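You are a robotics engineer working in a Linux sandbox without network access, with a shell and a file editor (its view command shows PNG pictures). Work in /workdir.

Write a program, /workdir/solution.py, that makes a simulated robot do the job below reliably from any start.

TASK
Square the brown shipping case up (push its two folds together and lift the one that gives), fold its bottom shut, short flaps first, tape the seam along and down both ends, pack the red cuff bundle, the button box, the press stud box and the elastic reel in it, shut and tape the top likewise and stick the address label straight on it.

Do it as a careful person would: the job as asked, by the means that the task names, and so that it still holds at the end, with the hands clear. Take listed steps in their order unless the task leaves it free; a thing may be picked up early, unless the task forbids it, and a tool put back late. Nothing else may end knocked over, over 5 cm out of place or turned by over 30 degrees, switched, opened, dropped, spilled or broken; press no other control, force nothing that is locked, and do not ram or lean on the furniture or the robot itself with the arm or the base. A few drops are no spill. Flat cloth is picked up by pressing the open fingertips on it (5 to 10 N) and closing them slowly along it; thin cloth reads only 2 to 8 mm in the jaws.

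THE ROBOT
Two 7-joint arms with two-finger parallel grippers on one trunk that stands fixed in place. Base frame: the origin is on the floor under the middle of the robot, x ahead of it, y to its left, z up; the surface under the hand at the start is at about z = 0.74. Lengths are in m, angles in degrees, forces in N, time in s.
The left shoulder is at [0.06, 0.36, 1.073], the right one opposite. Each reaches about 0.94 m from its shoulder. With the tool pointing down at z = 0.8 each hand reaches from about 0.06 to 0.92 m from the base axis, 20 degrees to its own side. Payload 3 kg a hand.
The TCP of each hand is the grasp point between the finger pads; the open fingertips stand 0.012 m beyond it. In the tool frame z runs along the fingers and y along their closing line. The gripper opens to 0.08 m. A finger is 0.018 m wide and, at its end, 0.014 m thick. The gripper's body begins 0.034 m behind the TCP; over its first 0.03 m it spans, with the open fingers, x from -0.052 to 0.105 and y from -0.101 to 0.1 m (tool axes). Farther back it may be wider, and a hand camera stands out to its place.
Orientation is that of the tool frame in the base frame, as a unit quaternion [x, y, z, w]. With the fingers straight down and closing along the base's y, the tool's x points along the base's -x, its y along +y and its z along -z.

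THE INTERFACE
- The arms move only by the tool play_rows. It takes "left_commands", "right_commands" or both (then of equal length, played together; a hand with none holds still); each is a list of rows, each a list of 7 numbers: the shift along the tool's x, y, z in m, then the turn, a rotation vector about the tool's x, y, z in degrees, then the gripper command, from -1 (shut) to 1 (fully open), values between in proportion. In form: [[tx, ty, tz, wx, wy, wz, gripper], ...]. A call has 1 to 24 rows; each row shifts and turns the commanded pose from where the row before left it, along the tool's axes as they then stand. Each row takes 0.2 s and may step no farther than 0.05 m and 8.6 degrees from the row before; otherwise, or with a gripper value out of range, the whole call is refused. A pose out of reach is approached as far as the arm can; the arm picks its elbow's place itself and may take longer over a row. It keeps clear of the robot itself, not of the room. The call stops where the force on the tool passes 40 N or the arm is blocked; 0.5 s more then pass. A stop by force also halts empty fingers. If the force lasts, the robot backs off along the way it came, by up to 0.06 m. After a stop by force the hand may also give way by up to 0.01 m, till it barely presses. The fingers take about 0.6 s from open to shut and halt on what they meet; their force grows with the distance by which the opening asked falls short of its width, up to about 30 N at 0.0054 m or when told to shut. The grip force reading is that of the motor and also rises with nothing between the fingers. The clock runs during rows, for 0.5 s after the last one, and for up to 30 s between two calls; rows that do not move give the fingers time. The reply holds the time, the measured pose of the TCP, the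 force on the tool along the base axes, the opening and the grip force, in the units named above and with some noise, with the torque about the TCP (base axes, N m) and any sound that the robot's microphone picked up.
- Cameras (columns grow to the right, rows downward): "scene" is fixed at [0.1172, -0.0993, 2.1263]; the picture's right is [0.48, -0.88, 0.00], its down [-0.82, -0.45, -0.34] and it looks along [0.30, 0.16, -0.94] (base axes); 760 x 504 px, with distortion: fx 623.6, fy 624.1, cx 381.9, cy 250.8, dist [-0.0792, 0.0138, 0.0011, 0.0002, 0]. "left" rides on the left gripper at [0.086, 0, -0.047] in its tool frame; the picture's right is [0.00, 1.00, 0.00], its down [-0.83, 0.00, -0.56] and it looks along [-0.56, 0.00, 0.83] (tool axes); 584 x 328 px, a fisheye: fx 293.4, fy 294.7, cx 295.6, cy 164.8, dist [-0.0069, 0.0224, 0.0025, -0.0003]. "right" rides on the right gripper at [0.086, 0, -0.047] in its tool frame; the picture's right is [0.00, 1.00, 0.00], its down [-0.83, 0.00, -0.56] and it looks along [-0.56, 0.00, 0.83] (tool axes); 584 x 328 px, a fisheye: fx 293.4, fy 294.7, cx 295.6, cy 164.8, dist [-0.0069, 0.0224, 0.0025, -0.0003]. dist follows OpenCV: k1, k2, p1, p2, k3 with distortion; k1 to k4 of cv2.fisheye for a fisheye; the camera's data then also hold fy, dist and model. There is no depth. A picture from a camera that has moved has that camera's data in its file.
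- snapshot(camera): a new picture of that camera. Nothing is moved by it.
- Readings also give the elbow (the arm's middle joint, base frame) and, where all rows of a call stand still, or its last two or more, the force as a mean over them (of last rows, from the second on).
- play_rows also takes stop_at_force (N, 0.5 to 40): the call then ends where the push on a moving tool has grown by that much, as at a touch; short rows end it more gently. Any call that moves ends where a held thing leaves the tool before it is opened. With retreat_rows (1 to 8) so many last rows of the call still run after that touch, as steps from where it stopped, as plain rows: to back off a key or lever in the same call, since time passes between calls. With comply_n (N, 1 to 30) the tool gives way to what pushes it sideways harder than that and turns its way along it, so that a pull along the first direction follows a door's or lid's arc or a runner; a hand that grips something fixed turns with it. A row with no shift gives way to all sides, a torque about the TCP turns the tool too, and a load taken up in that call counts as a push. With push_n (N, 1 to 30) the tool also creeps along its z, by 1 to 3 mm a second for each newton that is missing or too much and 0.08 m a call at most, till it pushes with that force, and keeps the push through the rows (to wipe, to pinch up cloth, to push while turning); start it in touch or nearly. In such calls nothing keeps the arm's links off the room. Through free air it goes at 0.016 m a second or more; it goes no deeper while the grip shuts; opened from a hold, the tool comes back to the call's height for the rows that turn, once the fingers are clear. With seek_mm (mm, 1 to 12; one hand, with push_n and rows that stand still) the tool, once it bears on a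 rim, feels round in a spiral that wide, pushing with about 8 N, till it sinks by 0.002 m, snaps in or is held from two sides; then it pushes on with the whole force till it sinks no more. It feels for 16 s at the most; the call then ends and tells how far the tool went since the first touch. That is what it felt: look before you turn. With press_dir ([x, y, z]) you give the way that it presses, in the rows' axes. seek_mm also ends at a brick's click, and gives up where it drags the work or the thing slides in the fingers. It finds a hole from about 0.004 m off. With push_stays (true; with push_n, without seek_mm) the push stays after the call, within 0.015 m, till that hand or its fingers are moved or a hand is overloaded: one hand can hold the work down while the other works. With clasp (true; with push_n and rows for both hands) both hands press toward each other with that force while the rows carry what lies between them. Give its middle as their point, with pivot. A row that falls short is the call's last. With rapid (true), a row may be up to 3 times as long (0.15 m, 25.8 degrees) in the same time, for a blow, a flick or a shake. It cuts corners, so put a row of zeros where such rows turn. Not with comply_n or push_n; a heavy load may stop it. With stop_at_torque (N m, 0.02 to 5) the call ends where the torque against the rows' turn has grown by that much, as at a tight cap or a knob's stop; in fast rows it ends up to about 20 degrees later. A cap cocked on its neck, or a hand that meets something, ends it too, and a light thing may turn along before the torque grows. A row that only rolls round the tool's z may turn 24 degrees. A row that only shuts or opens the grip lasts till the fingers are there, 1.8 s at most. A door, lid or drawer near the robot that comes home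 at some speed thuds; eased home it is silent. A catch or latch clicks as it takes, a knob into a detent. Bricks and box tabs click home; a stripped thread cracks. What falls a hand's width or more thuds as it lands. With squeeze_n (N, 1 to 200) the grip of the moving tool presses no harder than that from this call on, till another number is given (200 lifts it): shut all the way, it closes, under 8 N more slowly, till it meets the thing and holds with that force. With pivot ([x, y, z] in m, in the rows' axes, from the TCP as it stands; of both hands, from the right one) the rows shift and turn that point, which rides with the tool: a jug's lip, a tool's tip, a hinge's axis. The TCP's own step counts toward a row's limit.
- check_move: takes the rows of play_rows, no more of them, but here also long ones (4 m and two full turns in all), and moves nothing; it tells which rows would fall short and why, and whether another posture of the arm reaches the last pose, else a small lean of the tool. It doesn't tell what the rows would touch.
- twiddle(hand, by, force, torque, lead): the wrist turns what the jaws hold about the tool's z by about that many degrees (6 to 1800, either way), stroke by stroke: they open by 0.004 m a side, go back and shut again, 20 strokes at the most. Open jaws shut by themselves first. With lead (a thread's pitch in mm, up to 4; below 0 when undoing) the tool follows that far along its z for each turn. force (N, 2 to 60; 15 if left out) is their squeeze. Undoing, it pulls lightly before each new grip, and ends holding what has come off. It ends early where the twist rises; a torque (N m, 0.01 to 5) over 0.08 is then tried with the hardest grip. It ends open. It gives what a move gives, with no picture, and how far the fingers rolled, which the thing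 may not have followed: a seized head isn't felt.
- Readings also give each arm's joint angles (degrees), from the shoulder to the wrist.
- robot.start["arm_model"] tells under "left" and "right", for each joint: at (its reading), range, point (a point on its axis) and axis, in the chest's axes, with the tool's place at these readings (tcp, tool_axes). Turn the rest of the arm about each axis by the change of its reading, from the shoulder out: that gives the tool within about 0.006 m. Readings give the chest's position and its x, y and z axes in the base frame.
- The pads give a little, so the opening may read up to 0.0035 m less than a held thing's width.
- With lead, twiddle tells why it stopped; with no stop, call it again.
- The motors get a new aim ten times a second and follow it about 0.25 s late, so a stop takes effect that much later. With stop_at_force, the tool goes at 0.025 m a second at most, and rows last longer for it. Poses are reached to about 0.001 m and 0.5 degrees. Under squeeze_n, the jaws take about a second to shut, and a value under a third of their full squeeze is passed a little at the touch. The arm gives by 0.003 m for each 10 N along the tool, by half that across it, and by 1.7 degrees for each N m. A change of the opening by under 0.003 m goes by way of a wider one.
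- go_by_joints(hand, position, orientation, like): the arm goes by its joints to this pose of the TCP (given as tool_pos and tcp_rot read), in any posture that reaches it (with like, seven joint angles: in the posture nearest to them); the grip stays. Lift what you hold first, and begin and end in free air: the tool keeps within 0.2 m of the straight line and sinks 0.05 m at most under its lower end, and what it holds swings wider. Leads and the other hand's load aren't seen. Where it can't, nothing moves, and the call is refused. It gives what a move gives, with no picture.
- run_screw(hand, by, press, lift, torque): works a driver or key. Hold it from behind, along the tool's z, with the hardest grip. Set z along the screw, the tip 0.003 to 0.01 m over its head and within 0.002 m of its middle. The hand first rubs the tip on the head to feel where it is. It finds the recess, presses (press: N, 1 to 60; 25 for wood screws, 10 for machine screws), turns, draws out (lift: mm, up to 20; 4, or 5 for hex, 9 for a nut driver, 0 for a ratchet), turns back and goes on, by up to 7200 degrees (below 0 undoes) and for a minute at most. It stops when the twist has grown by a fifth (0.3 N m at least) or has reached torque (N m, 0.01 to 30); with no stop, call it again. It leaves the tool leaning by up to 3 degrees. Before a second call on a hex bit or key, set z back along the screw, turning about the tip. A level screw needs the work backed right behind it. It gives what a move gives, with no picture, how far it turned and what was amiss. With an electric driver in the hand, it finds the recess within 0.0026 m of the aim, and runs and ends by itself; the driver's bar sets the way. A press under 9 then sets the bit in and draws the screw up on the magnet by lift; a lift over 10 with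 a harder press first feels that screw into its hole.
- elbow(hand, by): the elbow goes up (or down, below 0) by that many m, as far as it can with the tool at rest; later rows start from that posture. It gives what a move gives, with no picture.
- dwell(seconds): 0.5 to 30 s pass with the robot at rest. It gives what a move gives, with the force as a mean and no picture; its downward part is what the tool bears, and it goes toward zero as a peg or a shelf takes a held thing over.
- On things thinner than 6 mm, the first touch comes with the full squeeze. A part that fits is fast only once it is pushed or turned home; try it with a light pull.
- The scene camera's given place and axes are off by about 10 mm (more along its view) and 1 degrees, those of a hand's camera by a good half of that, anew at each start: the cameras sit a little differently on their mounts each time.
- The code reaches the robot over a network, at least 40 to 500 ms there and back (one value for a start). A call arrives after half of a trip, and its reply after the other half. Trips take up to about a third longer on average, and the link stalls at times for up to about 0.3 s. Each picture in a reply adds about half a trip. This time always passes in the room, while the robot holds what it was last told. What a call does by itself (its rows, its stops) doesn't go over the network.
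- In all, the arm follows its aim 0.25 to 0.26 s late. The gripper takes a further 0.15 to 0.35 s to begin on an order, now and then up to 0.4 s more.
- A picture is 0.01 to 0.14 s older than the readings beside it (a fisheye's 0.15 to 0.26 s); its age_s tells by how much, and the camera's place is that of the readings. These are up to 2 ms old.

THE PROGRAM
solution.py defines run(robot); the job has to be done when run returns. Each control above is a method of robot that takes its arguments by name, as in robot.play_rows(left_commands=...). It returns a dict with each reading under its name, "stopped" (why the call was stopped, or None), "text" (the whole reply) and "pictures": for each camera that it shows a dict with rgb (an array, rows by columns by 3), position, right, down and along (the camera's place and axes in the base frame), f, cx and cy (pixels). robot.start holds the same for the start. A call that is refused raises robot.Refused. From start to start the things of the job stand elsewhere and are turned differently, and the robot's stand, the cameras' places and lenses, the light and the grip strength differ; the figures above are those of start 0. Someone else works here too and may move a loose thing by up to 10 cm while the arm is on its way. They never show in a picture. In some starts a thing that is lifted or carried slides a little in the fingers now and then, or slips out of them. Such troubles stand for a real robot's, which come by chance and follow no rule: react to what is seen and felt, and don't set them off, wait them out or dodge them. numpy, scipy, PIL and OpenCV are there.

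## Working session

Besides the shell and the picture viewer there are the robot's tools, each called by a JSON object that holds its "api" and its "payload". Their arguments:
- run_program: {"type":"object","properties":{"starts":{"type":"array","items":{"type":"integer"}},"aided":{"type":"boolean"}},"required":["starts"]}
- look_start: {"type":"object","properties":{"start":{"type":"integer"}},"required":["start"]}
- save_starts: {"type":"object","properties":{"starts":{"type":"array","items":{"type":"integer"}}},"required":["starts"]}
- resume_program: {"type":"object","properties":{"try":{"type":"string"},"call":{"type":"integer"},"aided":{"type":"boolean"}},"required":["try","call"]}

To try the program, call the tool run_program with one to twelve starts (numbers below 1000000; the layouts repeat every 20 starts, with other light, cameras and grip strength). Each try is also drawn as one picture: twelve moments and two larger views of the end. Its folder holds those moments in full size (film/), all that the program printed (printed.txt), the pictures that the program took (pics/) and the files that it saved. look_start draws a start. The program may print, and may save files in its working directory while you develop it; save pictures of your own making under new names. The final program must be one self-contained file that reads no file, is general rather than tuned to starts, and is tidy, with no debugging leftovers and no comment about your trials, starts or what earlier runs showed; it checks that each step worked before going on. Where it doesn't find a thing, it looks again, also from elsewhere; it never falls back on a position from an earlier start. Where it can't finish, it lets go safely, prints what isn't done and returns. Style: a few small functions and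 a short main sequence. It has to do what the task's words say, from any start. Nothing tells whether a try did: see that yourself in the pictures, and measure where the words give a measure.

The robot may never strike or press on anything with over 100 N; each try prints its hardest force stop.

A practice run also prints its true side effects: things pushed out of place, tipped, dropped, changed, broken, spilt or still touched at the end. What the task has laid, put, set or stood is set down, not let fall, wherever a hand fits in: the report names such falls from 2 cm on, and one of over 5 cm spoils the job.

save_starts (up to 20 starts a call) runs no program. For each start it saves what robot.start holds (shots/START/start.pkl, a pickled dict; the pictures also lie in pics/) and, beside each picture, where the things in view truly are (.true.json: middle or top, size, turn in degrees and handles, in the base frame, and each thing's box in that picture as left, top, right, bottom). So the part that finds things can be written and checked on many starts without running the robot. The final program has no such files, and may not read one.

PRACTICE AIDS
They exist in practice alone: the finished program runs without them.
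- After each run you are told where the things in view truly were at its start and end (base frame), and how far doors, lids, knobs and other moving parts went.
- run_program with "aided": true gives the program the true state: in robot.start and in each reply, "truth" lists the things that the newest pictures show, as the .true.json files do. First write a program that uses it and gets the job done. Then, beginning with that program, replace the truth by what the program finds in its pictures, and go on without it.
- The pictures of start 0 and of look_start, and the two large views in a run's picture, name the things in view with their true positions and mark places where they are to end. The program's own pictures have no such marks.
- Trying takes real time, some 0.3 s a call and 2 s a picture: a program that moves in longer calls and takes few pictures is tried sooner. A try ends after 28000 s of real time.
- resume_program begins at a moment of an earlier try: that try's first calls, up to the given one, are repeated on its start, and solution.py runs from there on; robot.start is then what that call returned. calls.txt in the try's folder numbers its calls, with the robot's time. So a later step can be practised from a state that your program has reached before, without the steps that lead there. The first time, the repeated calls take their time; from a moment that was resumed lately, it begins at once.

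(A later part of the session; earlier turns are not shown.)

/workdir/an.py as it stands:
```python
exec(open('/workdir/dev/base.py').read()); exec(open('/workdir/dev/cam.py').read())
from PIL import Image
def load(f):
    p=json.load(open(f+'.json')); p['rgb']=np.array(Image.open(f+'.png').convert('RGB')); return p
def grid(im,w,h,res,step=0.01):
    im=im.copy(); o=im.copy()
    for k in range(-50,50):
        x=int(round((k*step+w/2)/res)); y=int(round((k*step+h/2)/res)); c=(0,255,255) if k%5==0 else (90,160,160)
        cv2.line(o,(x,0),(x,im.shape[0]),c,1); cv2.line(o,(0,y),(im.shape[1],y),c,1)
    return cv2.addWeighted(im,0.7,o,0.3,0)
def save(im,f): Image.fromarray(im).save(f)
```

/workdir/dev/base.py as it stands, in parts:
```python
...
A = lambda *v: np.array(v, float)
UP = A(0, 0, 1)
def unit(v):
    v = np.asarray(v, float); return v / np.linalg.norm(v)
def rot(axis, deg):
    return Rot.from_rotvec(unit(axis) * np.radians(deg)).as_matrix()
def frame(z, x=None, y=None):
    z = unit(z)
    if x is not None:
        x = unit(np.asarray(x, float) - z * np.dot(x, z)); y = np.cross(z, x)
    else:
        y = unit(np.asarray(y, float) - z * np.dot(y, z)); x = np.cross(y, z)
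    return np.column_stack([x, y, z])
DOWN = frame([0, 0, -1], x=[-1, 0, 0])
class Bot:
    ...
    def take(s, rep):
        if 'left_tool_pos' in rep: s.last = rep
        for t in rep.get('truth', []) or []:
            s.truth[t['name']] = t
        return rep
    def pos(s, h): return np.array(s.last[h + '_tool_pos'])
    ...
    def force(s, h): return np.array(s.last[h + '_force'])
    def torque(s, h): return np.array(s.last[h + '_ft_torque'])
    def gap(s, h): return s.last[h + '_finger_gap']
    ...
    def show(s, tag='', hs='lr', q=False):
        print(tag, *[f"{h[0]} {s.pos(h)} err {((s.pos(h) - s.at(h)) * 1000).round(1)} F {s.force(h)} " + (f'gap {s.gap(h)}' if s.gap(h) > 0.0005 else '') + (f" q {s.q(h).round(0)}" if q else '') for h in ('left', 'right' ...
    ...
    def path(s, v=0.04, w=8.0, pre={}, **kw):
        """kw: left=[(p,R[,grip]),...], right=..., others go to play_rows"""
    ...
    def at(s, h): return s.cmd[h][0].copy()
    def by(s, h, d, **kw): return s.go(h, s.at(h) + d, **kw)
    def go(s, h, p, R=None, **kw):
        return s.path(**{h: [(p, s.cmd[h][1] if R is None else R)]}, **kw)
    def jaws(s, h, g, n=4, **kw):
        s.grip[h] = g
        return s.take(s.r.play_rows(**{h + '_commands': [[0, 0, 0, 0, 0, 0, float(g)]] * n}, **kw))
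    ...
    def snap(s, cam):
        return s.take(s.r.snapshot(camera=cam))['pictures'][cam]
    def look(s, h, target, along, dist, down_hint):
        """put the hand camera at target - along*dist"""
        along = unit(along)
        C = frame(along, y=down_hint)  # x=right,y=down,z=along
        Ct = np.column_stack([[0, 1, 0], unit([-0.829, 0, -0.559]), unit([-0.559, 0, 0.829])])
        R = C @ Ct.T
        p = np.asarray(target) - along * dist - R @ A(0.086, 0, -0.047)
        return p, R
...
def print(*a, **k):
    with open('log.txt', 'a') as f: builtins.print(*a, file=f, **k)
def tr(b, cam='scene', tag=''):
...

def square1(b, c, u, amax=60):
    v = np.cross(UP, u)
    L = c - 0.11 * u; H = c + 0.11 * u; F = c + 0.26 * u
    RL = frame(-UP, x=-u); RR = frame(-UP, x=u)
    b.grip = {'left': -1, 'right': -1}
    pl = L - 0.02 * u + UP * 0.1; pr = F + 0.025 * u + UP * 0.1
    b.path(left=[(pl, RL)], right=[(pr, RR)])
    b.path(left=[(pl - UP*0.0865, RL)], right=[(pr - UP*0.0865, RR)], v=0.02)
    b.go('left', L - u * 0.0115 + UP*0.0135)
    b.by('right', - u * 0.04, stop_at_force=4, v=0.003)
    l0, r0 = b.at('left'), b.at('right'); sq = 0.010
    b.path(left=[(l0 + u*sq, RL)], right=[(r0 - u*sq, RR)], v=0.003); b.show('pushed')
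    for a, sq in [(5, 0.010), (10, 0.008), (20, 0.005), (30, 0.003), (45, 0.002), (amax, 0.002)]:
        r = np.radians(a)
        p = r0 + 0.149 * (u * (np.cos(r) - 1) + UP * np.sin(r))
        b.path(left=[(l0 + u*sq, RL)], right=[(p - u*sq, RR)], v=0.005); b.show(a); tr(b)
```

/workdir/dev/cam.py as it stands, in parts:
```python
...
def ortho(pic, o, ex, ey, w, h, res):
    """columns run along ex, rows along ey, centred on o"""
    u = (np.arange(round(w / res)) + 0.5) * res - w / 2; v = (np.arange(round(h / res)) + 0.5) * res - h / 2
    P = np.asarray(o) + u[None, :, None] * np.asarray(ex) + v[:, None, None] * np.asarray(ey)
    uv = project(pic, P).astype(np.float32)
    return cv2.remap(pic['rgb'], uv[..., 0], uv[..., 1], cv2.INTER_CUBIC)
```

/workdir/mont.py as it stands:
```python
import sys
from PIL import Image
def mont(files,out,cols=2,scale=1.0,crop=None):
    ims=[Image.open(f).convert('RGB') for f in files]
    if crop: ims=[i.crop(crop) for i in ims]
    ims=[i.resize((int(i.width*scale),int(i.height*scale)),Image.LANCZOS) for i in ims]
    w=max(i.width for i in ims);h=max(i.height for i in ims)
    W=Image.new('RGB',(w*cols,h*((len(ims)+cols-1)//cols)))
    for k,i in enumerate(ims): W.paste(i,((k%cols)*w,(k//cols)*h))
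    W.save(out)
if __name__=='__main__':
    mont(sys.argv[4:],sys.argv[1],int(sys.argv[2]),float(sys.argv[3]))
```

```bash
cd /workdir; ./lg; R=$(ls -d runs/* | tail -1); python3 mont.py v/a.png 2 1 $(ls $R/pics/*scene.png | tail -5 | sed -n '1p;2p;3p;5p')
```

```text
pushed l [0.5466 0.1642 0.7546] err [3.3 9.7 1.1] F [ 4.1 22.2  2.8]  r [ 0.4713 -0.2154  0.7529] err [-2.  -8.9  0.2] F [ -5.1 -24.    4. ]  
5 l [0.5466 0.1643 0.7545] err [3.3 9.8 1. ] F [ 5.2 22.9  3. ]  r [ 0.4712 -0.2143  0.7657] err [-2.2 -8.4  0. ] F [ -5.1 -22.    1.1]  
  case [0.523, 0.048, 0.742] yaw -101.0 tilt 0; lw=6.8 rw=6.8 ltf=0 baw=173.2 lbof=0 rbof=-0 rtf=-0 babof=0 ftf=0
10 l [0.547  0.1647 0.7545] err [3.3 8.3 1. ] F [ 3.9 17.8  4.6]  r [ 0.4713 -0.2127  0.7786] err [-2.1 -6.5  0. ] F [ -4.6 -19.1   2. ]  
  case [0.523, 0.048, 0.742] yaw -101.0 tilt 0; lw=11.9 rw=11.9 ltf=0 lbof=0 baw=168.1 rbof=-0 rtf=-0 babof=0 ftf=0
20 l [0.546  0.1641 0.7543] err [1.8 4.7 0.8] F [ 2.1 11.   0.3]  r [ 0.4738 -0.2065  0.8047] err [-0.3 -3.9  1. ] F [ -3.1 -10.3   2.2]  
  case [0.523, 0.047, 0.742] yaw -101.0 tilt 0; lw=22.4 rw=22.4 ltf=0 lbof=0 baw=157.7 rbof=-0 rtf=-0 ftf=0 babof=0
30 l [0.5463 0.1642 0.7542] err [1.7 2.9 0.7] F [0.1 7.4 1. ]  r [ 0.4756 -0.1963  0.8275] err [-0.2 -2.5  0.3] F [-1.6 -7.2  2.5]  
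  case [0.523, 0.047, 0.742] yaw -101.0 tilt 0; lw=32 rw=32 ltf=0 lbof=0 baw=148 rbof=-0 rtf=-0 ftf=0 babof=0
45 l [0.5459 0.1637 0.7538] err [1.1 1.4 0.3] F [ 0.2  4.9 -0.9]  r [ 0.4801 -0.1732  0.8591] err [-0.  -1.7  1. ] F [-0.7 -3.6  1.3]  
  case [0.522, 0.045, 0.742] yaw -101.0 tilt 0; lw=47.6 rw=47.6 ltf=0 lbof=0 rbof=-0 rtf=-0 baw=132.4 ftf=0 babof=0
55 l [0.5473 0.1661 0.756 ] err [2.5 3.8 2.5] F [ 0.7 13.3  4.9]  r [ 0.4835 -0.1563  0.8745] err [-0.4 -4.3 -0.3] F [ -2.  -10.6   0.8]  
  case [0.523, 0.043, 0.742] yaw -101.0 tilt 0; lw=56.8 rw=56.8 ltf=0 lbof=0 rbof=-0 rtf=-0 baw=123.2 babof=0 batf=0
mean l [0.5474 0.1659 0.7562] err [2.6 3.6 2.7] F [ 1.8 12.   4.9]  r [ 0.4835 -0.1562  0.8747] err [-0.4 -4.2 -0.1] F [ -1.4 -10.    0.9]  
rel l [0.5455 0.1614 0.7541] err [ 0.7 -0.9  0.6] F [-0.4 -0.5 -0.2]  r [ 0.4711 -0.2217  0.8754] err [ 0.6 -1.   0.6] F [-0.6 -0.4  0.7]  
  case [0.522, 0.043, 0.742] yaw -101.0 tilt 0; lw=19.2 ltf=0 lbof=0 rw=19.2 ftf=0 baw=160.8 fbof=0 rbof=-0 rtf=-0
  case [0.522, 0.043, 0.742] yaw -101.0 tilt 0; lw=19.2 ltf=0 lbof=0 rw=19.2 ftf=0 baw=160.8 fbof=0 rbof=-0 rtf=-0
  case [0.522, 0.043, 0.742] yaw -101.0 tilt 0; lw=19.2 baw=160.8 rw=19.2 lbof=0 ltf=0 batf=0 babof=0 rtf=-0 rbof=-0
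```

View /workdir/v/a.png

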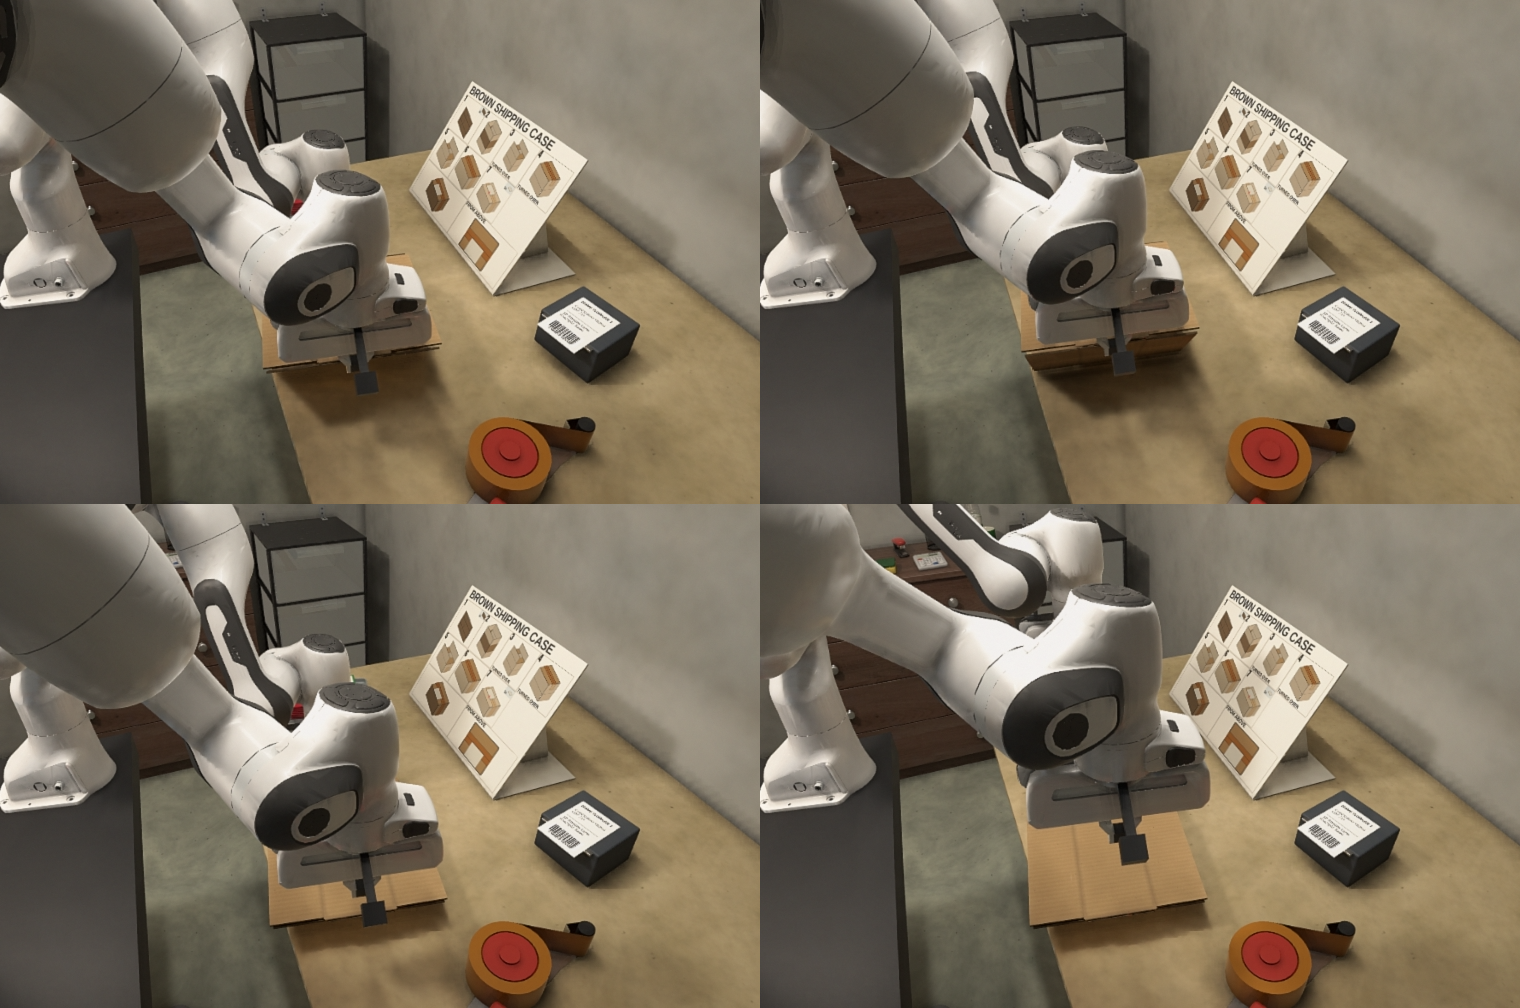

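```bash
cd /workdir
cat > dev/kin.py <<'E'
class Arm:
    def __init__(s, model, chest):
        s.q0 = np.radians(model['at']); s.lim = np.radians(model['range'])
        s.pt = np.array(model['point']) + chest; s.ax = np.array([unit(a) for a in model['axis']])
        s.p0 = np.array(model['tcp']) + chest; s.R0 = Rot.from_matrix(np.array(model['tool_axes']).T).as_matrix()
    def fk(s, q):
        R, t = np.eye(3), np.zeros(3); pts, axs = [], []
        Rs = Rot.from_rotvec(s.ax * (q - s.q0)[:, None]).as_matrix()
        for i in range(7):
            pts.append(R @ s.pt[i] + t); axs.append(R @ s.ax[i])
            t = t + R @ (s.pt[i] - Rs[i] @ s.pt[i]); R = R @ Rs[i]
        return R @ s.p0 + t, R @ s.R0, np.array(pts), np.array(axs)
    def ik(s, p, R, q, it=60, pull=0.0):
        q = np.array(q, float); mid = s.lim.mean(1); half = (s.lim[:, 1] - s.lim[:, 0]) / 2
        for k in range(it):
            pk, Rk, pts, axs = s.fk(q)
            e = np.r_[p - pk, 0.3 * Rot.from_matrix(R @ Rk.T).as_rotvec()]
            if np.linalg.norm(e) < 2e-4 and (k > 3 or not pull): break
            J = np.vstack([np.cross(axs, pk - pts).T, 0.3 * axs.T])
            Ji = J.T @ np.linalg.inv(J @ J.T + 1e-4 * np.eye(6))
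            dq = Ji @ e
            if pull and k < it - 10: dq += (np.eye(7) - Ji @ J) @ (-pull * ((q - mid) / half) ** 5)
            q = np.clip(q + dq / max(1, np.abs(dq).max() / 0.3), s.lim[:, 0], s.lim[:, 1])
        return q, np.linalg.norm(e)
    def margin(s, q): return np.degrees(np.minimum(q - s.lim[:, 0], s.lim[:, 1] - q).min())
E
cat >> an.py <<'E'
exec(open('/workdir/dev/kin.py').read())
from builtins import print
S0=pickle.load(open('/workdir/shots/0/start.pkl','rb'))
ARM={h:Arm(S0['arm_model'][h],A(0,0,1.073)) for h in ('left','right')}
E
cat > k1.py <<'E'
from an import *
a=ARM['right']
def gunpose(roller,d,lean):
    gx=-(UP*np.cos(np.radians(lean))+d*np.sin(np.radians(lean))); gz=np.cross(UP,d)
    return roller, np.column_stack([gx,np.cross(gz,gx),gz])
for tilt,camside in [(0,-1),(0,1),(25,-1),(40,1)]:
  Rg=frame(A(np.sin(np.radians(tilt)),0,-np.cos(np.radians(tilt))),x=A(camside,0,0)); pg=A(-0.19,0.042,0)
  for yawd in (180,150,120):
    d=rot(UP,yawd)@A(1,0,0); c=A(0.52,-0.05,0)
    q=np.radians([0,0,0,120,0,50,0]); out=''
    for top in (0.92,0.845):
      for s,z,lean in [(-0.122,-0.05,-20),(-0.11,0.012,0),(0.11,0.012,30),(0.122,-0.05,65)]:
        p,G=gunpose(c+d*s+UP*(top+z),d,lean)
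        best=None
        for seed in ([q] if out else [np.radians([j1,0,0,120,j5,50,j7]) for j1 in (-20,20) for j5 in (-70,70) for j7 in (-150,-45,60)]):
            qq,e=a.ik(p+G@pg,G@Rg,seed,it=100,pull=0.3)
            sc=a.margin(qq)-1e4*max(0,e-0.001)-(np.abs(qq[:3]).max()*5)
            if best is None or sc>best[0]: best=(sc,qq,e)
        _,q,e=best
        if top==0.845 : out+=f' {np.degrees(q).round(0).astype(int)}{"!" if e>0.001 else ""}'
        else: out+=f' m{a.margin(q):.0f}{"!" if e>0.001 else ""}'
    print(tilt,camside,yawd,' '.join(out.split()))
E
python3 k1.py
```

```text
0 -1 180 m47 m66 m11 m0! [ 32 54 -31 85 116 98 70] [ 40 33 -34 106 110 95 49] [ 57 -19 -34 163 106 69 -2] [ 63 5 -32 173 121 91 -61]
0 -1 150 m51 m45 m2 m0! [ 17 31 -13 116 123 76 52] [ 22 12 -13 129 124 68 33] [ 63 -13 -16 158 164 56 -25]! [ -28 65 67 156 156 69 -121]
0 -1 120 m14 m5 m0! m0! [-77 66 77 135 143 34 -19] [-79 45 91 143 161 41 -32] [ -35 99 85 146 164 81 -127]! [ -12 95 71 132 164 93 -145]!
0 1 180 m58 m68 m11 m0! [-135 -63 129 86 133 108 -104] [-119 -49 117 108 128 111 -124] [ -40 -36 64 166 124 105 -168] [ -49 -47 109 174 161 122 -209]!
0 1 150 m49 m45 m1 m0! [-124 -49 123 119 144 95 -113] [-102 -32 108 131 138 86 -133] [ -11 -26 63 159 164 61 -182]! [ -35 -29 112 161 164 70 -209]!
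0 1 120 m14 m6 m2 m0! [-111 -28 118 144 161 78 -130] [ -91 11 105 146 160 52 -178] [ -65 3 121 145 164 52 -209]! [ -37 -99 102 107 162 -3 -107]!
25 -1 180 m33 m51 m12 m0! [ 37 55 -41 77 98 94 80] [ 55 31 -49 104 93 81 59] [ 78 -35 -37 161 116 21 -1] [ 115 -51 -99 174 149 47 -112]!
25 -1 150 m41 m51 m23 m2 [-117 -54 110 113 123 90 80] [-89 -42 93 127 119 73 65] [-20 -61 82 151 151 33 52] [ -9 -99 113 137 164 9 62]!
25 -1 120 m39 m35 m17 m0! [-98 -34 102 139 134 61 72] [-62 -32 80 140 136 37 62] [-45 -59 102 118 145 -8 72] [-59 -81 122 86 141 -33 62]!
40 1 180 m56 m75 m13 m0! [-130 -74 105 70 115 110 -92] [-104 -61 93 102 108 101 -111] [ -16 -64 61 166 117 64 -133] [ 35 -99 148 170 164 28 -101]!
40 1 150 m69 m53 m8 m5 [ -10 59 17 57 -137 -33 107]! [ -12 29 21 95 -128 -33 87]! [ -64 35 115 150 -120 36 69] [ -36 -24 115 146 -110 45 96]
40 1 120 m41 m36 m35 m14 [-164 -27 160 125 -78 -33 65]! [-111 -8 112 137 -74 -28 59] [-82 -2 139 131 -85 38 80] [-55 -53 121 113 -51 42 60]
```

```bash
cd /workdir; cat >> dev/base.py <<'E'
def gunpose(roller, d, lean):
    gx = -(UP * np.cos(np.radians(lean)) + d * np.sin(np.radians(lean))); gz = np.cross(UP, d)
    return np.asarray(roller, float), np.column_stack([gx, np.cross(gz, gx), gz])
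def mean(b, h, tag='', t=1.0):
    b.take(b.r.dwell(seconds=t)); print(tag, h[0], b.pos(h), 'err', ((b.pos(h) - b.at(h)) * 1000).round(1), 'F', b.force(h), 'T', b.torque(h), 'gap', b.gap(h), b.last[h + '_grip_force'], [l for l in b.last['text'].split('\n') if ':' not in l[:22] or 'sound' in l or 'hear' in l])
E
cat > dev/e3.py <<'E'
def run(robot):
    b = Bot(robot)
    C = b.truth['brown shipping case']; c = np.array(C['centre']); c[2] = 0.74
    u = rot(UP, C['yaw']) @ A(1, 0, 0); v = np.cross(UP, u)
    b.go('right', A(0.58, -0.42, 1.0), DOWN); b.snap('right')
    G = b.truth['red tape gun']; print(G)
    Rw = rot(UP, G['yaw']); roller = np.array(G['centre']) + Rw @ A(0.139, -0.059, 0)
    pg = A(-0.19, 0.042, 0.0); Rg = DOWN
    b.go('right', roller + Rw @ pg + UP * 0.1, Rw @ Rg); b.snap('right')
    b.by('right', -UP * 0.1, v=0.02); mean(b, 'right', 'at'); b.snap('scene')
    b.jaws('right', -1, 8); mean(b, 'right', 'gripped')
    b.by('right', UP * 0.1, v=0.015); mean(b, 'right', 'lifted', 3); b.snap('scene'); print(b.truth['red tape gun'])
    b.by('right', UP * 0.15, v=0.03); mean(b, 'right', 'lifted', 3); b.snap('scene'); print(b.truth['red tape gun'])
    d = -v
    def tool(p, lean):
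        p, Gm = gunpose(p, d, lean); return p + Gm @ pg, Gm @ Rg
    s0 = c + u * 0.1 + v * 0.11 + UP * 0.0245
    b.path(right=[tool(s0 + UP * 0.1, 0)], w=5); mean(b, 'right', 'upright', 2); b.show(q=True); b.snap('scene'); print(b.truth['red tape gun'])
    RL = frame(-UP + 0.35 * u, x=-u)
    b.grip['left'] = 1
    b.go('left', c - u * 0.03 + UP * 0.05, RL); b.by('left', -UP * 0.04, stop_at_force=4, v=0.004); b.by('left', -UP * 0.004); mean(b, 'left', 'hold')
    b.path(right=[tool(s0 + UP * 0.02, 0)], v=0.02); b.snap('left')
    b.by('right', -UP * 0.04, stop_at_force=4, v=0.004); print(b.last['text'][-300:]); mean(b, 'right', 'touch'); print('exp', tool(s0, 0)[0])
    b.by('right', -UP * 0.002); mean(b, 'right', 'press'); b.snap('left')
    for i in range(5):
        b.by('right', d * 0.02, v=0.004); b.show('draw', 'r'); mean(b, 'right', 'draw')
        if i % 2 == 0: b.snap('left')
    for i in range(2):
        b.by('right', UP * 0.01 + d * 0.005, v=0.004); b.show('up', 'r'); mean(b, 'right', 'up')
    b.snap('left'); b.snap('scene'); print(b.truth['red tape gun'])
    p = b.at('right') - gunpose(s0, d, 0)[1] @ pg
    for lean in (-15, -30, -45, -55):
        b.path(right=[tool(p + UP * (0.0 if lean > -40 else 0.02), lean)], w=3); b.show('tilt', 'r'); mean(b, 'right', lean); b.snap('left')
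    for i in range(4):
        b.by('right', d * 0.01, v=0.004); b.show('pull', 'r'); mean(b, 'right', 'pull')
    b.snap('left'); b.snap('scene'); print(b.truth['red tape gun'])
E
cat dev/base.py dev/e3.py > solution.py
```

```text
(no output)
```

{"api": "run_program", "payload": {"starts": [15], "aided": true}}

```text
start 15: the program ran to its end; ended at 105 s after 71 calls; force stops 0; side effects: parcel left is still touched; parcel gun is still touched; picture: runs/007_start15/film.png
truly, at the start (base frame, m): brown shipping case middle [0.522, 0.045, 0.742], turned -101.0 degrees; red cuff bundle middle [0.52, 0.424, 0.762], turned 75.0 degrees; brown shipping case inside top [0.478, 0.053, 0.818], turned -101.0 degrees; button box middle [0.642, 0.388, 0.762], turned 159.0 degrees; press stud box middle [0.666, 0.469, 0.764], turned 167.0 degrees; elastic reel middle [0.537, 0.509, 0.766], turned 73.0 degrees; address label middle [0.853, -0.194, 0.815], turned -78.0 degrees; brown shipping case back bottom flap middle [0.407, -0.086, 0.751], turned to 0.0 degrees (shut 90.0, open 0.0); brown shipping case right bottom flap middle [0.404, -0.121, 0.744], turned to -0.0 degrees (shut 90.0, open 0.0); brown shipping case back wall middle [0.494, -0.102, 0.751], turned to 178.0 degrees (shut 90.0, open 0.0); brown shipping case right wall middle [0.487, -0.137, 0.744], turned to 2.0 degrees (shut 90.0, open 0.0); brown shipping case front bottom flap middle [0.435, 0.062, 0.742], turned to 0.0 degrees (shut 90.0, open 0.0); brown shipping case left bottom flap middle [0.445, 0.095, 0.748], turned to 0.0 degrees (shut 90.0, open 0.0); brown shipping case left wall middle [0.529, 0.08, 0.748], turned to 2.0 degrees (shut 90.0, open 0.0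); brown shipping case back top flap middle [0.581, -0.119, 0.751], turned to 0.0 degrees (shut 90.0, open 0.0); grey trims tray middle [0.587, 0.448, 0.748], turned 73.0 degrees
truly, at the end (base frame, m): brown shipping case middle [0.523, 0.045, 0.742], turned -101.0 degrees; brown shipping case inside top [0.479, 0.054, 0.818], turned -101.0 degrees; address label middle [0.853, -0.194, 0.815], turned -78.0 degrees; brown shipping case left wall middle [0.53, 0.079, 0.748], turned to 2.0 degrees (shut 90.0, open 0.0); red tape gun middle [0.619, -0.058, 0.837], turned 145.0 degrees; brown shipping case left bottom flap middle [0.447, 0.096, 0.748], turned to 0.0 degrees (shut 90.0, open 0.0); brown shipping case left top flap middle [0.613, 0.063, 0.748], turned to 0.0 degrees (shut 90.0, open 0.0); brown shipping case front bottom flap middle [0.436, 0.062, 0.742], turned to 0.0 degrees (shut 90.0, open 0.0); brown shipping case front top flap middle [0.61, 0.028, 0.742], turned to 0.0 degrees (shut 90.0, open 0.0); brown shipping case back top flap middle [0.581, -0.119, 0.75], turned to 0.6 degrees (shut 90.0, open 0.0); brown shipping case right top flap middle [0.571, -0.153, 0.744], turned to -0.1 degrees (shut 90.0, open 0.0); brown shipping case back wall middle [0.494, -0.102, 0.751], turned to 178.0 degrees (shut 90.0, open 0.0); brown shipping case back bottom flap middle [0.407, -0.085, 0.751], turned to 0.0 degrees (shut 90.0, open 0.0); brown shipping case right wall middle [0.487, -0.137, 0.744], turned to 2.0 degrees (shut 90.0, open 0.0); brown shipping case right bottom flap middle [0.404, -0.12, 0.744], turned to -0.0 degrees (shut 90.0, open 0.0); label feeder middle [0.878, -0.189, 0.777], turned -78.0 degrees
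truly, parts that move: brown shipping case back bottom flap turns from 90 (shut) to 0 (open) degrees: 0 at the start, 0 to 0 on the way, 0 at the end; brown shipping case right bottom flap turns from 90 (shut) to 0 (open) degrees: -0 at the start, -0 to -0 on the way, -0 at the end; brown shipping case back wall turns from 90 (shut) to 0 (open) degrees: 178 at the start, 178 to 178 on the way, 178 at the end; brown shipping case right wall turns from 90 (shut) to 0 (open) degrees: 2 at the start, 2 to 2 on the way, 2 at the end; brown shipping case front bottom flap turns from 90 (shut) to 0 (open) degrees: 0 at the start, 0 to 0 on the way, 0 at the end; brown shipping case left bottom flap turns from 90 (shut) to 0 (open) degrees: 0 at the start, 0 to 0 on the way, 0 at the end; brown shipping case left wall turns from 90 (shut) to 0 (open) degrees: 2 at the start, 2 to 2 on the way, 2 at the end; brown shipping case back top flap turns from 90 (shut) to 0 (open) degrees: 0 at the start, 0 to 0.9 on the way, 0.6 at the end
```

```bash
cd /workdir; ./lg; R=$(ls -d runs/* | tail -1); python3 mont.py v/a.png 3 0.9 $(ls $R/pics/*left.png | tail -n +2)
```

```text
{'name': 'red tape gun', 'centre': [0.606, -0.364, 0.769], 'size': [0.307, 0.125, 0.058], 'yaw': 27.0, 'tilt': 0, 'foot_top_z': [0.74, 0.798], 'handles': [[0.53, -0.422, 0.769]]}
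at r [ 0.5695 -0.4022  0.7683] err [ 1.2  0.1 -0.7] F [-0.1  0.7 -0.4] T [ 0.05 -0.04  0.05] gap 0.08 0.0 []
gripped r [ 0.5694 -0.4022  0.7683] err [ 1.1  0.1 -0.7] F [0.2 0.  1.7] T [ 0.04  0.3  -0.01] gap 0.0222 23.5 []
lifted r [ 0.568  -0.4023  0.8688] err [-0.3  0.  -0.2] F [-0.1 -0.1 -3.6] T [-0.17  0.21  0.  ] gap 0.0222 22.8 []
{'name': 'red tape gun', 'centre': [0.602, -0.366, 0.854], 'size': [0.307, 0.125, 0.058], 'yaw': 27.0, 'tilt': 18, 'foot_top_z': [0.78, 0.929], 'handles': [[0.53, -0.421, 0.883]]}
lifted r [ 0.5688 -0.4028  1.018 ] err [ 0.5 -0.5 -1. ] F [-0.1 -0.4 -4.1] T [-0.18  0.23  0.  ] gap 0.0222 23.3 []
{'name': 'red tape gun', 'centre': [0.602, -0.366, 1.002], 'size': [0.307, 0.125, 0.058], 'yaw': 27.0, 'tilt': 19, 'foot_top_z': [0.925, 1.08], 'handles': [[0.532, -0.422, 1.033]]}
upright r [ 0.6526 -0.0825  1.0546] err [ 0.5 -0.3  0.1] F [-0.6  0.4 -4.2] T [-0.07  0.09 -0.03] gap 0.0219 22.8 []
 l [0.3902 0.3464 1.0278] err [0.1 0.  0. ] F [ 0.2  0.7 -0.4] gap 0.0798 q [ -2. -37.   4. 160.   3.  57.  -0.] r [ 0.6526 -0.0825  1.0546] err [ 0.5 -0.3  0.1] F [-0.6  0.4 -4.2] gap 0.0219 q [ 15.  19.  -6. 118. 107.  77.  41.] 
{'name': 'red tape gun', 'centre': [0.673, -0.07, 1.008], 'size': [0.307, 0.125, 0.058], 'yaw': 78.0, 'tilt': 109, 'foot_top_z': [0.853, 1.162], 'handles': [[0.65, -0.097, 1.096]]}
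hold l [0.5289 0.0747 0.7642] err [ 0.3 -0.2  3.6] F [-3.2  1.   9.5] T [0.09 0.03 0.02] gap 0.0795 0.0 []
ut the tool's z of: [80.0, -240.0]
chest position: [-0.0, -0.0002, 1.0729]
chest axes: [[1.0, 0.0, 0.0], [0.0, 1.0, 0.0], [0.0, 0.0, 1.0]]
stopped in row 9 (right hand): the force on the tool changed by as much as was asked; the commanded pose now lies on the row's line, as far along as the tool got
touch r [ 0.6528 -0.0823  0.9489] err [0.1 0.1 0. ] F [ 0.   0.8 -2.8] T [-0.03  0.13 -0.03] gap 0.022 23.1 []
exp [ 0.6521 -0.0822  0.9545]
press r [ 0.6531 -0.0829  0.9484] err [ 0.4 -0.5  1.5] F [ 1.2 -1.   2.5] T [ 0.09  0.21 -0.04] gap 0.022 23.1 []
draw r [ 0.6341 -0.078   0.9483] err [1.  0.6 1.4] F [0.6 0.  2.5] gap 0.0219 
draw r [ 0.6341 -0.078   0.9483] err [1.  0.6 1.4] F [0.7 0.2 2.4] T [ 0.27  0.16 -0.01] gap 0.0218 22.5 []
draw r [ 0.6149 -0.0745  0.9482] err [1.5 0.3 1.3] F [0.5 0.5 5.4] gap 0.022 
draw r [ 0.6148 -0.0745  0.9482] err [1.4 0.3 1.3] F [ 0.6 -0.7  5.2] T [ 0.33  0.14 -0.07] gap 0.0217 23.1 []
draw r [ 0.595  -0.0712  0.9486] err [ 1.2 -0.2  1.7] F [0.7 0.5 3.4] gap 0.0221 
draw r [ 0.595  -0.0712  0.9486] err [ 1.2 -0.2  1.7] F [ 0.5 -0.3  4.1] T [ 0.29  0.11 -0.02] gap 0.0218 23.1 []
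draw r [ 0.5752 -0.0667  0.9483] err [1.  0.4 1.4] F [ 0.2 -0.2  3.1] gap 0.0222 
draw r [ 0.5752 -0.0668  0.9483] err [1.  0.3 1.4] F [-0.2 -0.4  4.1] T [ 0.31  0.13 -0.03] gap 0.0218 22.7 []
draw r [ 0.5564 -0.0627  0.9481] err [1.9 0.6 1.2] F [ 0.3 -0.2  6.2] gap 0.0224 
draw r [ 0.5564 -0.0627  0.9481] err [1.9 0.6 1.2] F [ 0.6 -0.3  6.6] T [ 0.45  0.14 -0.07] gap 0.022 23.3 []
up r [ 0.5503 -0.0613  0.9565] err [ 0.7  1.1 -0.4] F [-0.7 -0.3 -4.4] gap 0.022 
up r [ 0.5506 -0.0613  0.9567] err [ 1.   1.1 -0.2] F [-0.2 -0.9 -4.1] T [-0.14  0.07  0.03] gap 0.022 22.8 []
up r [ 0.546  -0.0606  0.9658] err [ 1.3  0.8 -1.1] F [-0.5 -0.2 -4.4] gap 0.022 
up r [ 0.546  -0.0606  0.9663] err [ 1.3  0.8 -0.6] F [ 0.4  1.4 -4.3] T [-0.12  0.1   0.02] gap 0.022 22.7 []
{'name': 'red tape gun', 'centre': [0.566, -0.048, 0.92], 'size': [0.307, 0.125, 0.058], 'yaw': 79.0, 'tilt': 110, 'foot_top_z': [0.765, 1.074], 'handles': [[0.543, -0.076, 1.008]]}
tilt r [ 0.5923 -0.0702  0.948 ] err [ 0.7  0.3 -1.6] F [-0.2 -0.2 -4. ] gap 0.022 
-15 r [ 0.5922 -0.0701  0.9482] err [ 0.6  0.4 -1.4] F [ 0.1 -0.3 -4. ] T [-0.12  0.04  0.01] gap 0.022 22.9 []
tilt r [ 0.634  -0.0786  0.9202] err [ 1.5 -0.1 -0.2] F [-0.9  0.9 -4.5] gap 0.022 
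-30 r [ 0.6339 -0.0788  0.9201] err [ 1.4 -0.3 -0.3] F [ 0.2  0.2 -4. ] T [-0.14 -0.06  0.01] gap 0.022 23.2 []
tilt r [ 0.6656 -0.0861  0.9013] err [ 1.1 -1.4 -0.3] F [ 0.8 -0.3 -3.9] gap 0.022 
-45 r [ 0.6654 -0.0859  0.9013] err [ 0.9 -1.2 -0.3] F [-1.1 -0.1 -4.5] T [-0.13 -0.11  0.  ] gap 0.022 23.4 []
tilt r [ 0.684  -0.0888  0.8769] err [ 4.1 -1.1  5.4] F [ 1.2 -3.  10. ] gap 0.0223 
-55 r [ 0.6839 -0.0884  0.8768] err [ 4.  -0.7  5.3] F [ 1.2 -2.6  9.8] T [0.01 0.45 0.09] gap 0.0222 23.2 []
pull r [ 0.6744 -0.0863  0.8777] err [ 4.3 -0.5  6.2] F [ 4.6 -1.9 10.7] gap 0.0222 
pull r [ 0.674  -0.086   0.8775] err [ 3.9 -0.2  6. ] F [ 3.1 -0.8  9.1] T [ 0.13  0.21 -0.04] gap 0.0222 23.1 []
pull r [ 0.6644 -0.0837  0.8776] err [4.1 0.2 6.1] F [ 4.3 -1.3  9.6] gap 0.0222 
pull r [ 0.664  -0.0835  0.8774] err [3.7 0.4 5.9] F [ 2.6  0.2 10.5] T [ 0.19  0.22 -0.04] gap 0.0222 23.1 []
pull r [ 0.6542 -0.0817  0.8776] err [3.7 0.3 6.1] F [ 5.1 -0.4 10. ] gap 0.0222 
pull r [ 0.6538 -0.0815  0.8773] err [3.3 0.5 5.8] F [ 2.5 -0.9  8.7] T [ 0.13  0.26 -0.03] gap 0.0222 22.7 []
pull r [ 0.6448 -0.08    0.8779] err [4.1 0.1 6.4] F [ 3.8 -0.8  9.3] gap 0.0222 
pull r [ 0.644  -0.0802  0.8778] err [ 3.3 -0.1  6.3] F [ 3.4 -0.1  9.7] T [ 0.22  0.17 -0.09] gap 0.0222 23.1 []
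{'name': 'red tape gun', 'centre': [0.62, -0.058, 0.837], 'size': [0.307, 0.125, 0.058], 'yaw': 145.0, 'tilt': 102, 'foot_top_z': [0.698, 0.976], 'handles': [[0.674, -0.102, 0.901]]}
```

View /workdir/v/a.png

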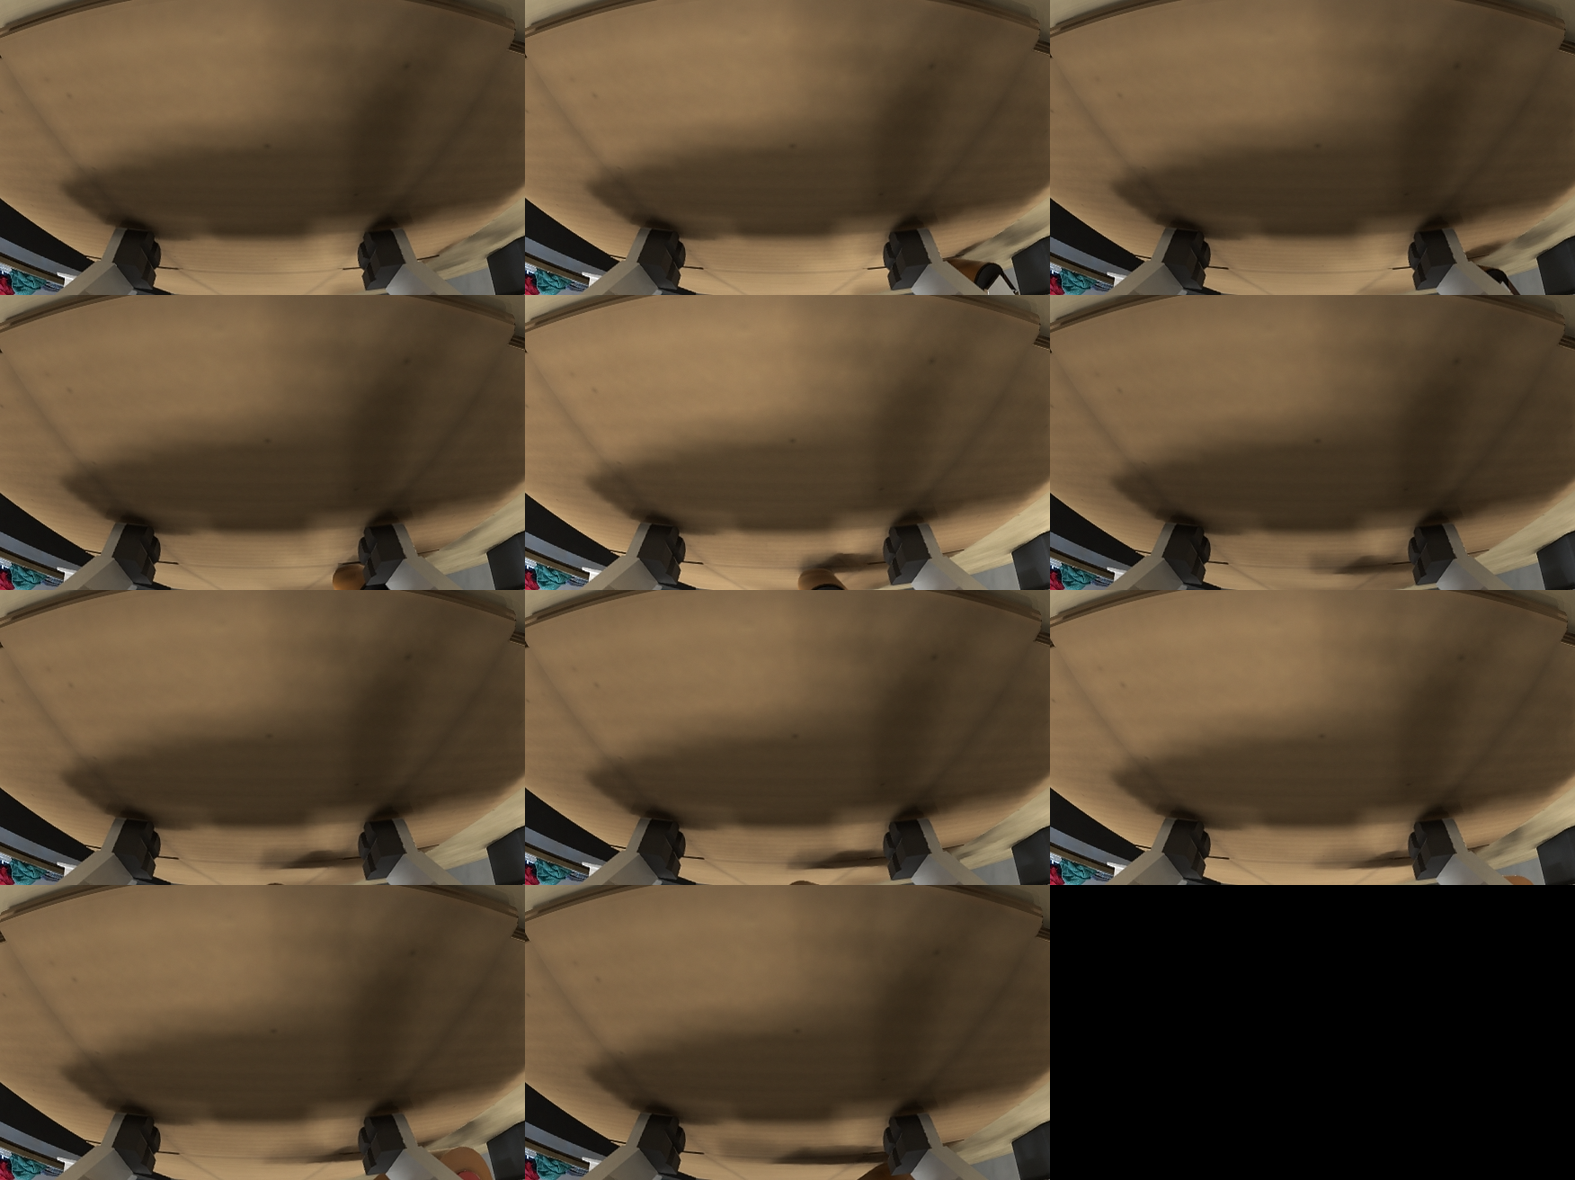

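```bash
cd /workdir
python3 - <<'E'
from an import *
tiles=[]
for i in range(20):
    p=load(f'shots/{i}/pics/000_scene')
    im=ortho(p,A(0.62,0,0.75),A(0,-1,0),A(-1,0,0),1.3,0.75,0.0034)
    for x in (0.4,0.6,0.8):
        r=int((0.62+0.375-x)/0.0034); cv2.line(im,(0,r),(12,r),(0,255,255),1); cv2.line(im,(185,r),(197,r),(0,255,255),1)
    cv2.putText(im,str(i),(14,16),0,0.6,(255,255,0),2)
    tiles.append(im)
save(np.vstack([np.hstack(tiles[k:k+4]) for k in range(0,20,4)]),'v/a.png')
E
```

```text
(no output)
```

View /workdir/v/a.png

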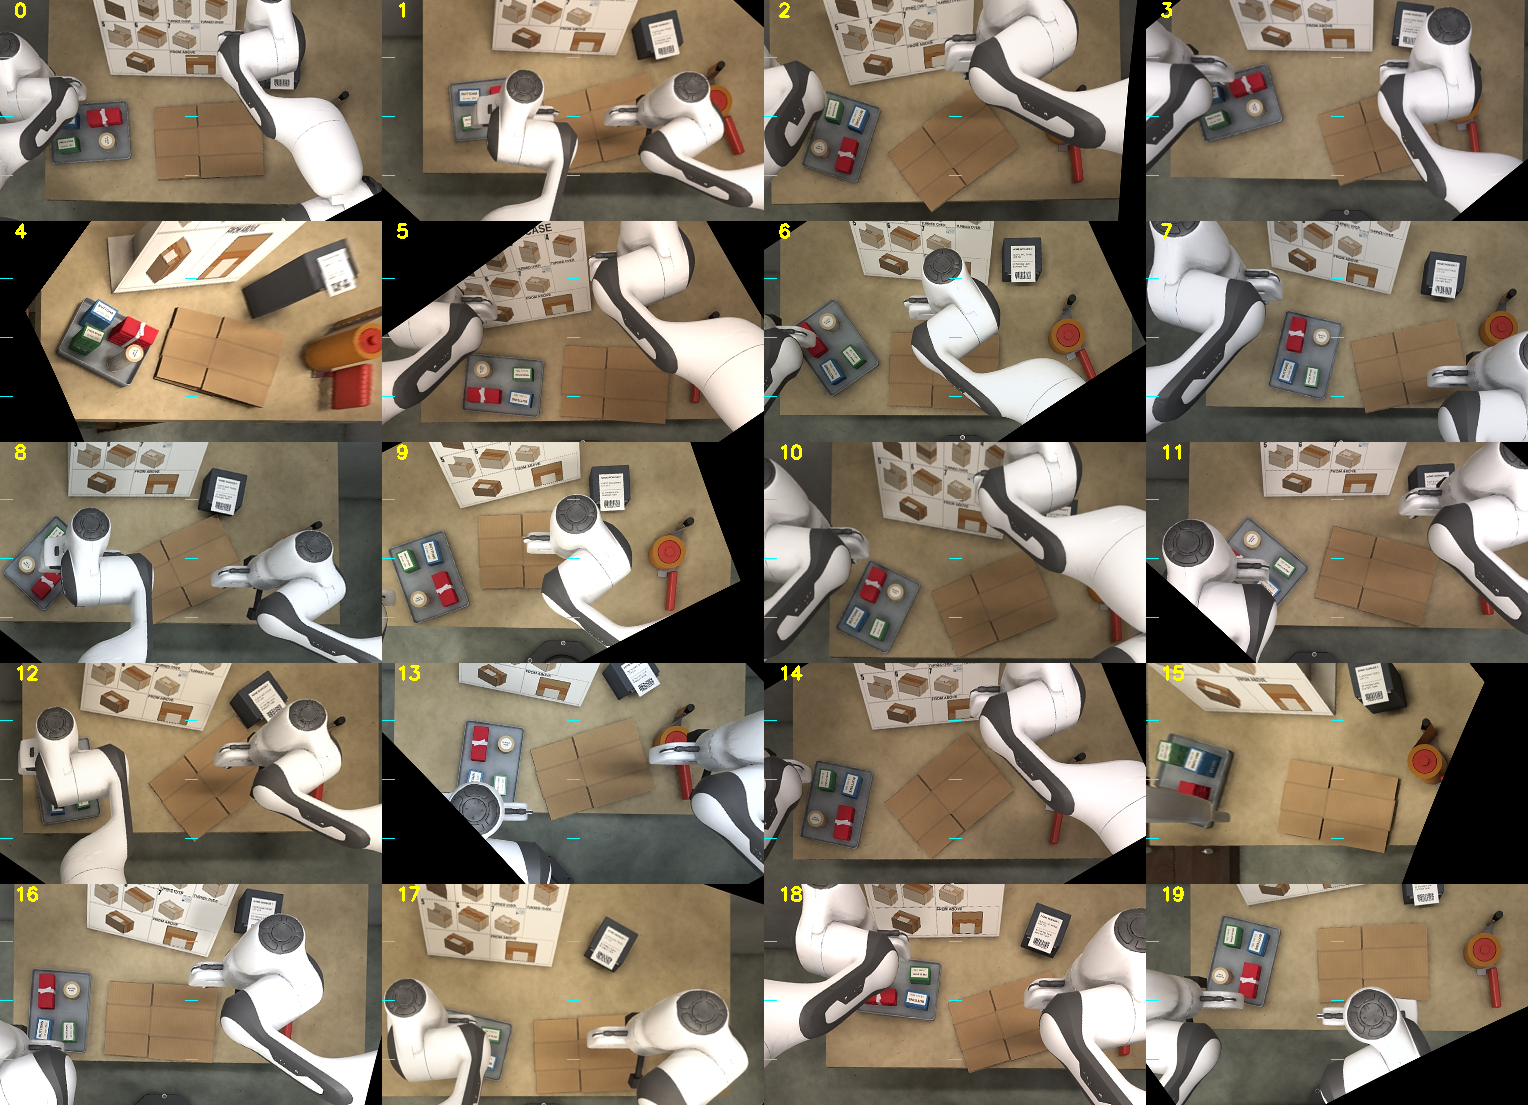

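```bash
cd /workdir; python3 - <<'E'
s=open('dev/base.py').read()
i=s.index('def square1'); j=s.index('def gunpose')
s=s[:i]+s[j:]
open('dev/base.py','w').write(s)
E
cat > dev/steps.py <<'E'
def sind(a): return np.sin(np.radians(a))
def cosd(a): return np.cos(np.radians(a))
def square(b, c, u, amax=122):
    v = np.cross(UP, u)
    L = c - 0.11 * u; F = c + 0.26 * u
    RL = frame(-UP, x=-u); RR = frame(-UP, x=u)
    b.grip = {'left': -1, 'right': -1}
    pl = L - 0.02 * u + UP * 0.1; pr = F + 0.025 * u + UP * 0.1
    b.path(left=[(pl, RL)], right=[(pr, RR)])
    b.path(left=[(pl - UP*0.0865, RL)], right=[(pr - UP*0.0865, RR)], v=0.02)
    b.go('left', L - u * 0.0115 + UP*0.0135)
    b.by('right', - u * 0.04, stop_at_force=4, v=0.003)
    l0, r0 = b.at('left'), b.at('right')
    K0 = r0 - u * 0.012 + UP * (0.749 - r0[2])
    H = K0 - u * 0.15 - UP * 0.0055
    def left(lean, sq):
        R = rot(v, -lean) @ RL
        tip = l0 + u * 0.009 - UP * 0.012
        return tip + u * sq + UP * 0.018 * sind(lean) - R @ A(-0.009, 0, 0.012), R
    def right(a, lean, sq, link):
        R = rot(v, -lean) @ RR; e = u * cosd(a) + UP * sind(a)
        return H + e * (0.15 - link) - u * sq + R @ A(0.012, 0, -0.004 + 0.006 * lean / 45), R
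    b.path(left=[left(0, 0.01)], right=[(r0 - u * 0.01, RR)], v=0.003); b.show('pushed')
    P = [(7, 0, 0, 0.010, 0), (12, 0, 0, 0.008, 0), (22, 0, 0, 0.005, 0), (32, 0, 0, 0.003, 0), (42, 0, 10, 0.002, 0), (52, 6, 20, 0.002, 0), (62, 13, 30, 0.001, 0.001), (72, 20, 40, 0.0, 0.003)]
    for a, ll, lr, sq, link in P:
        b.path(left=[left(ll, sq)], right=[right(a, lr, sq, link)], v=0.006, w=3); b.show(a)
        if a > 50: tr(b)
    mean(b, 'right', 'before')
    b.by('left', -u * 0.01); mean(b, 'right', 'left gone'); tr(b)
    b.path(left=[(b.at('left') + UP * 0.15 - u * 0.12, RL)])
    for a, lr, link in [(80, 45, 0.003), (90, 45, 0.003), (100, 45, 0.003), (110, 45, 0.002), (amax, 45, 0.002)]:
        b.path(right=[right(a, lr, 0, link)], v=0.006, w=3); b.show(a, 'r'); tr(b)
    mean(b, 'right', 'over', 3)
    b.path(right=[right(a, 45, 0, -0.002) for a in (110, 100, 90, 80)], v=0.01); tr(b)
    b.by('right', u * 0.03 + UP * 0.06); tr(b)
E
cat > dev/e2.py <<'E'
def run(robot):
    b = Bot(robot)
    C = b.truth['brown shipping case']; c = np.array(C['centre']); c[2] = 0.74
    u = rot(UP, C['yaw']) @ A(1, 0, 0); v = np.cross(UP, u)
    square(b, c, u)
    b.grip = {'left': 1, 'right': 1}
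    pr = A(0.55, -0.15, 1.05)
    b.go('right', pr, DOWN)
    p, R = b.look('left', pr + A(0.0, 0, 0.07), A(0, -1, 0), 0.33, UP)
    b.go('left', p, R); b.snap('left'); b.show(q=True)
    b.go('right', pr, rot(UP, 90) @ DOWN); b.snap('left'); b.show(q=True)
E
cat dev/base.py dev/steps.py dev/e2.py > solution.py
```

```text
(no output)
```

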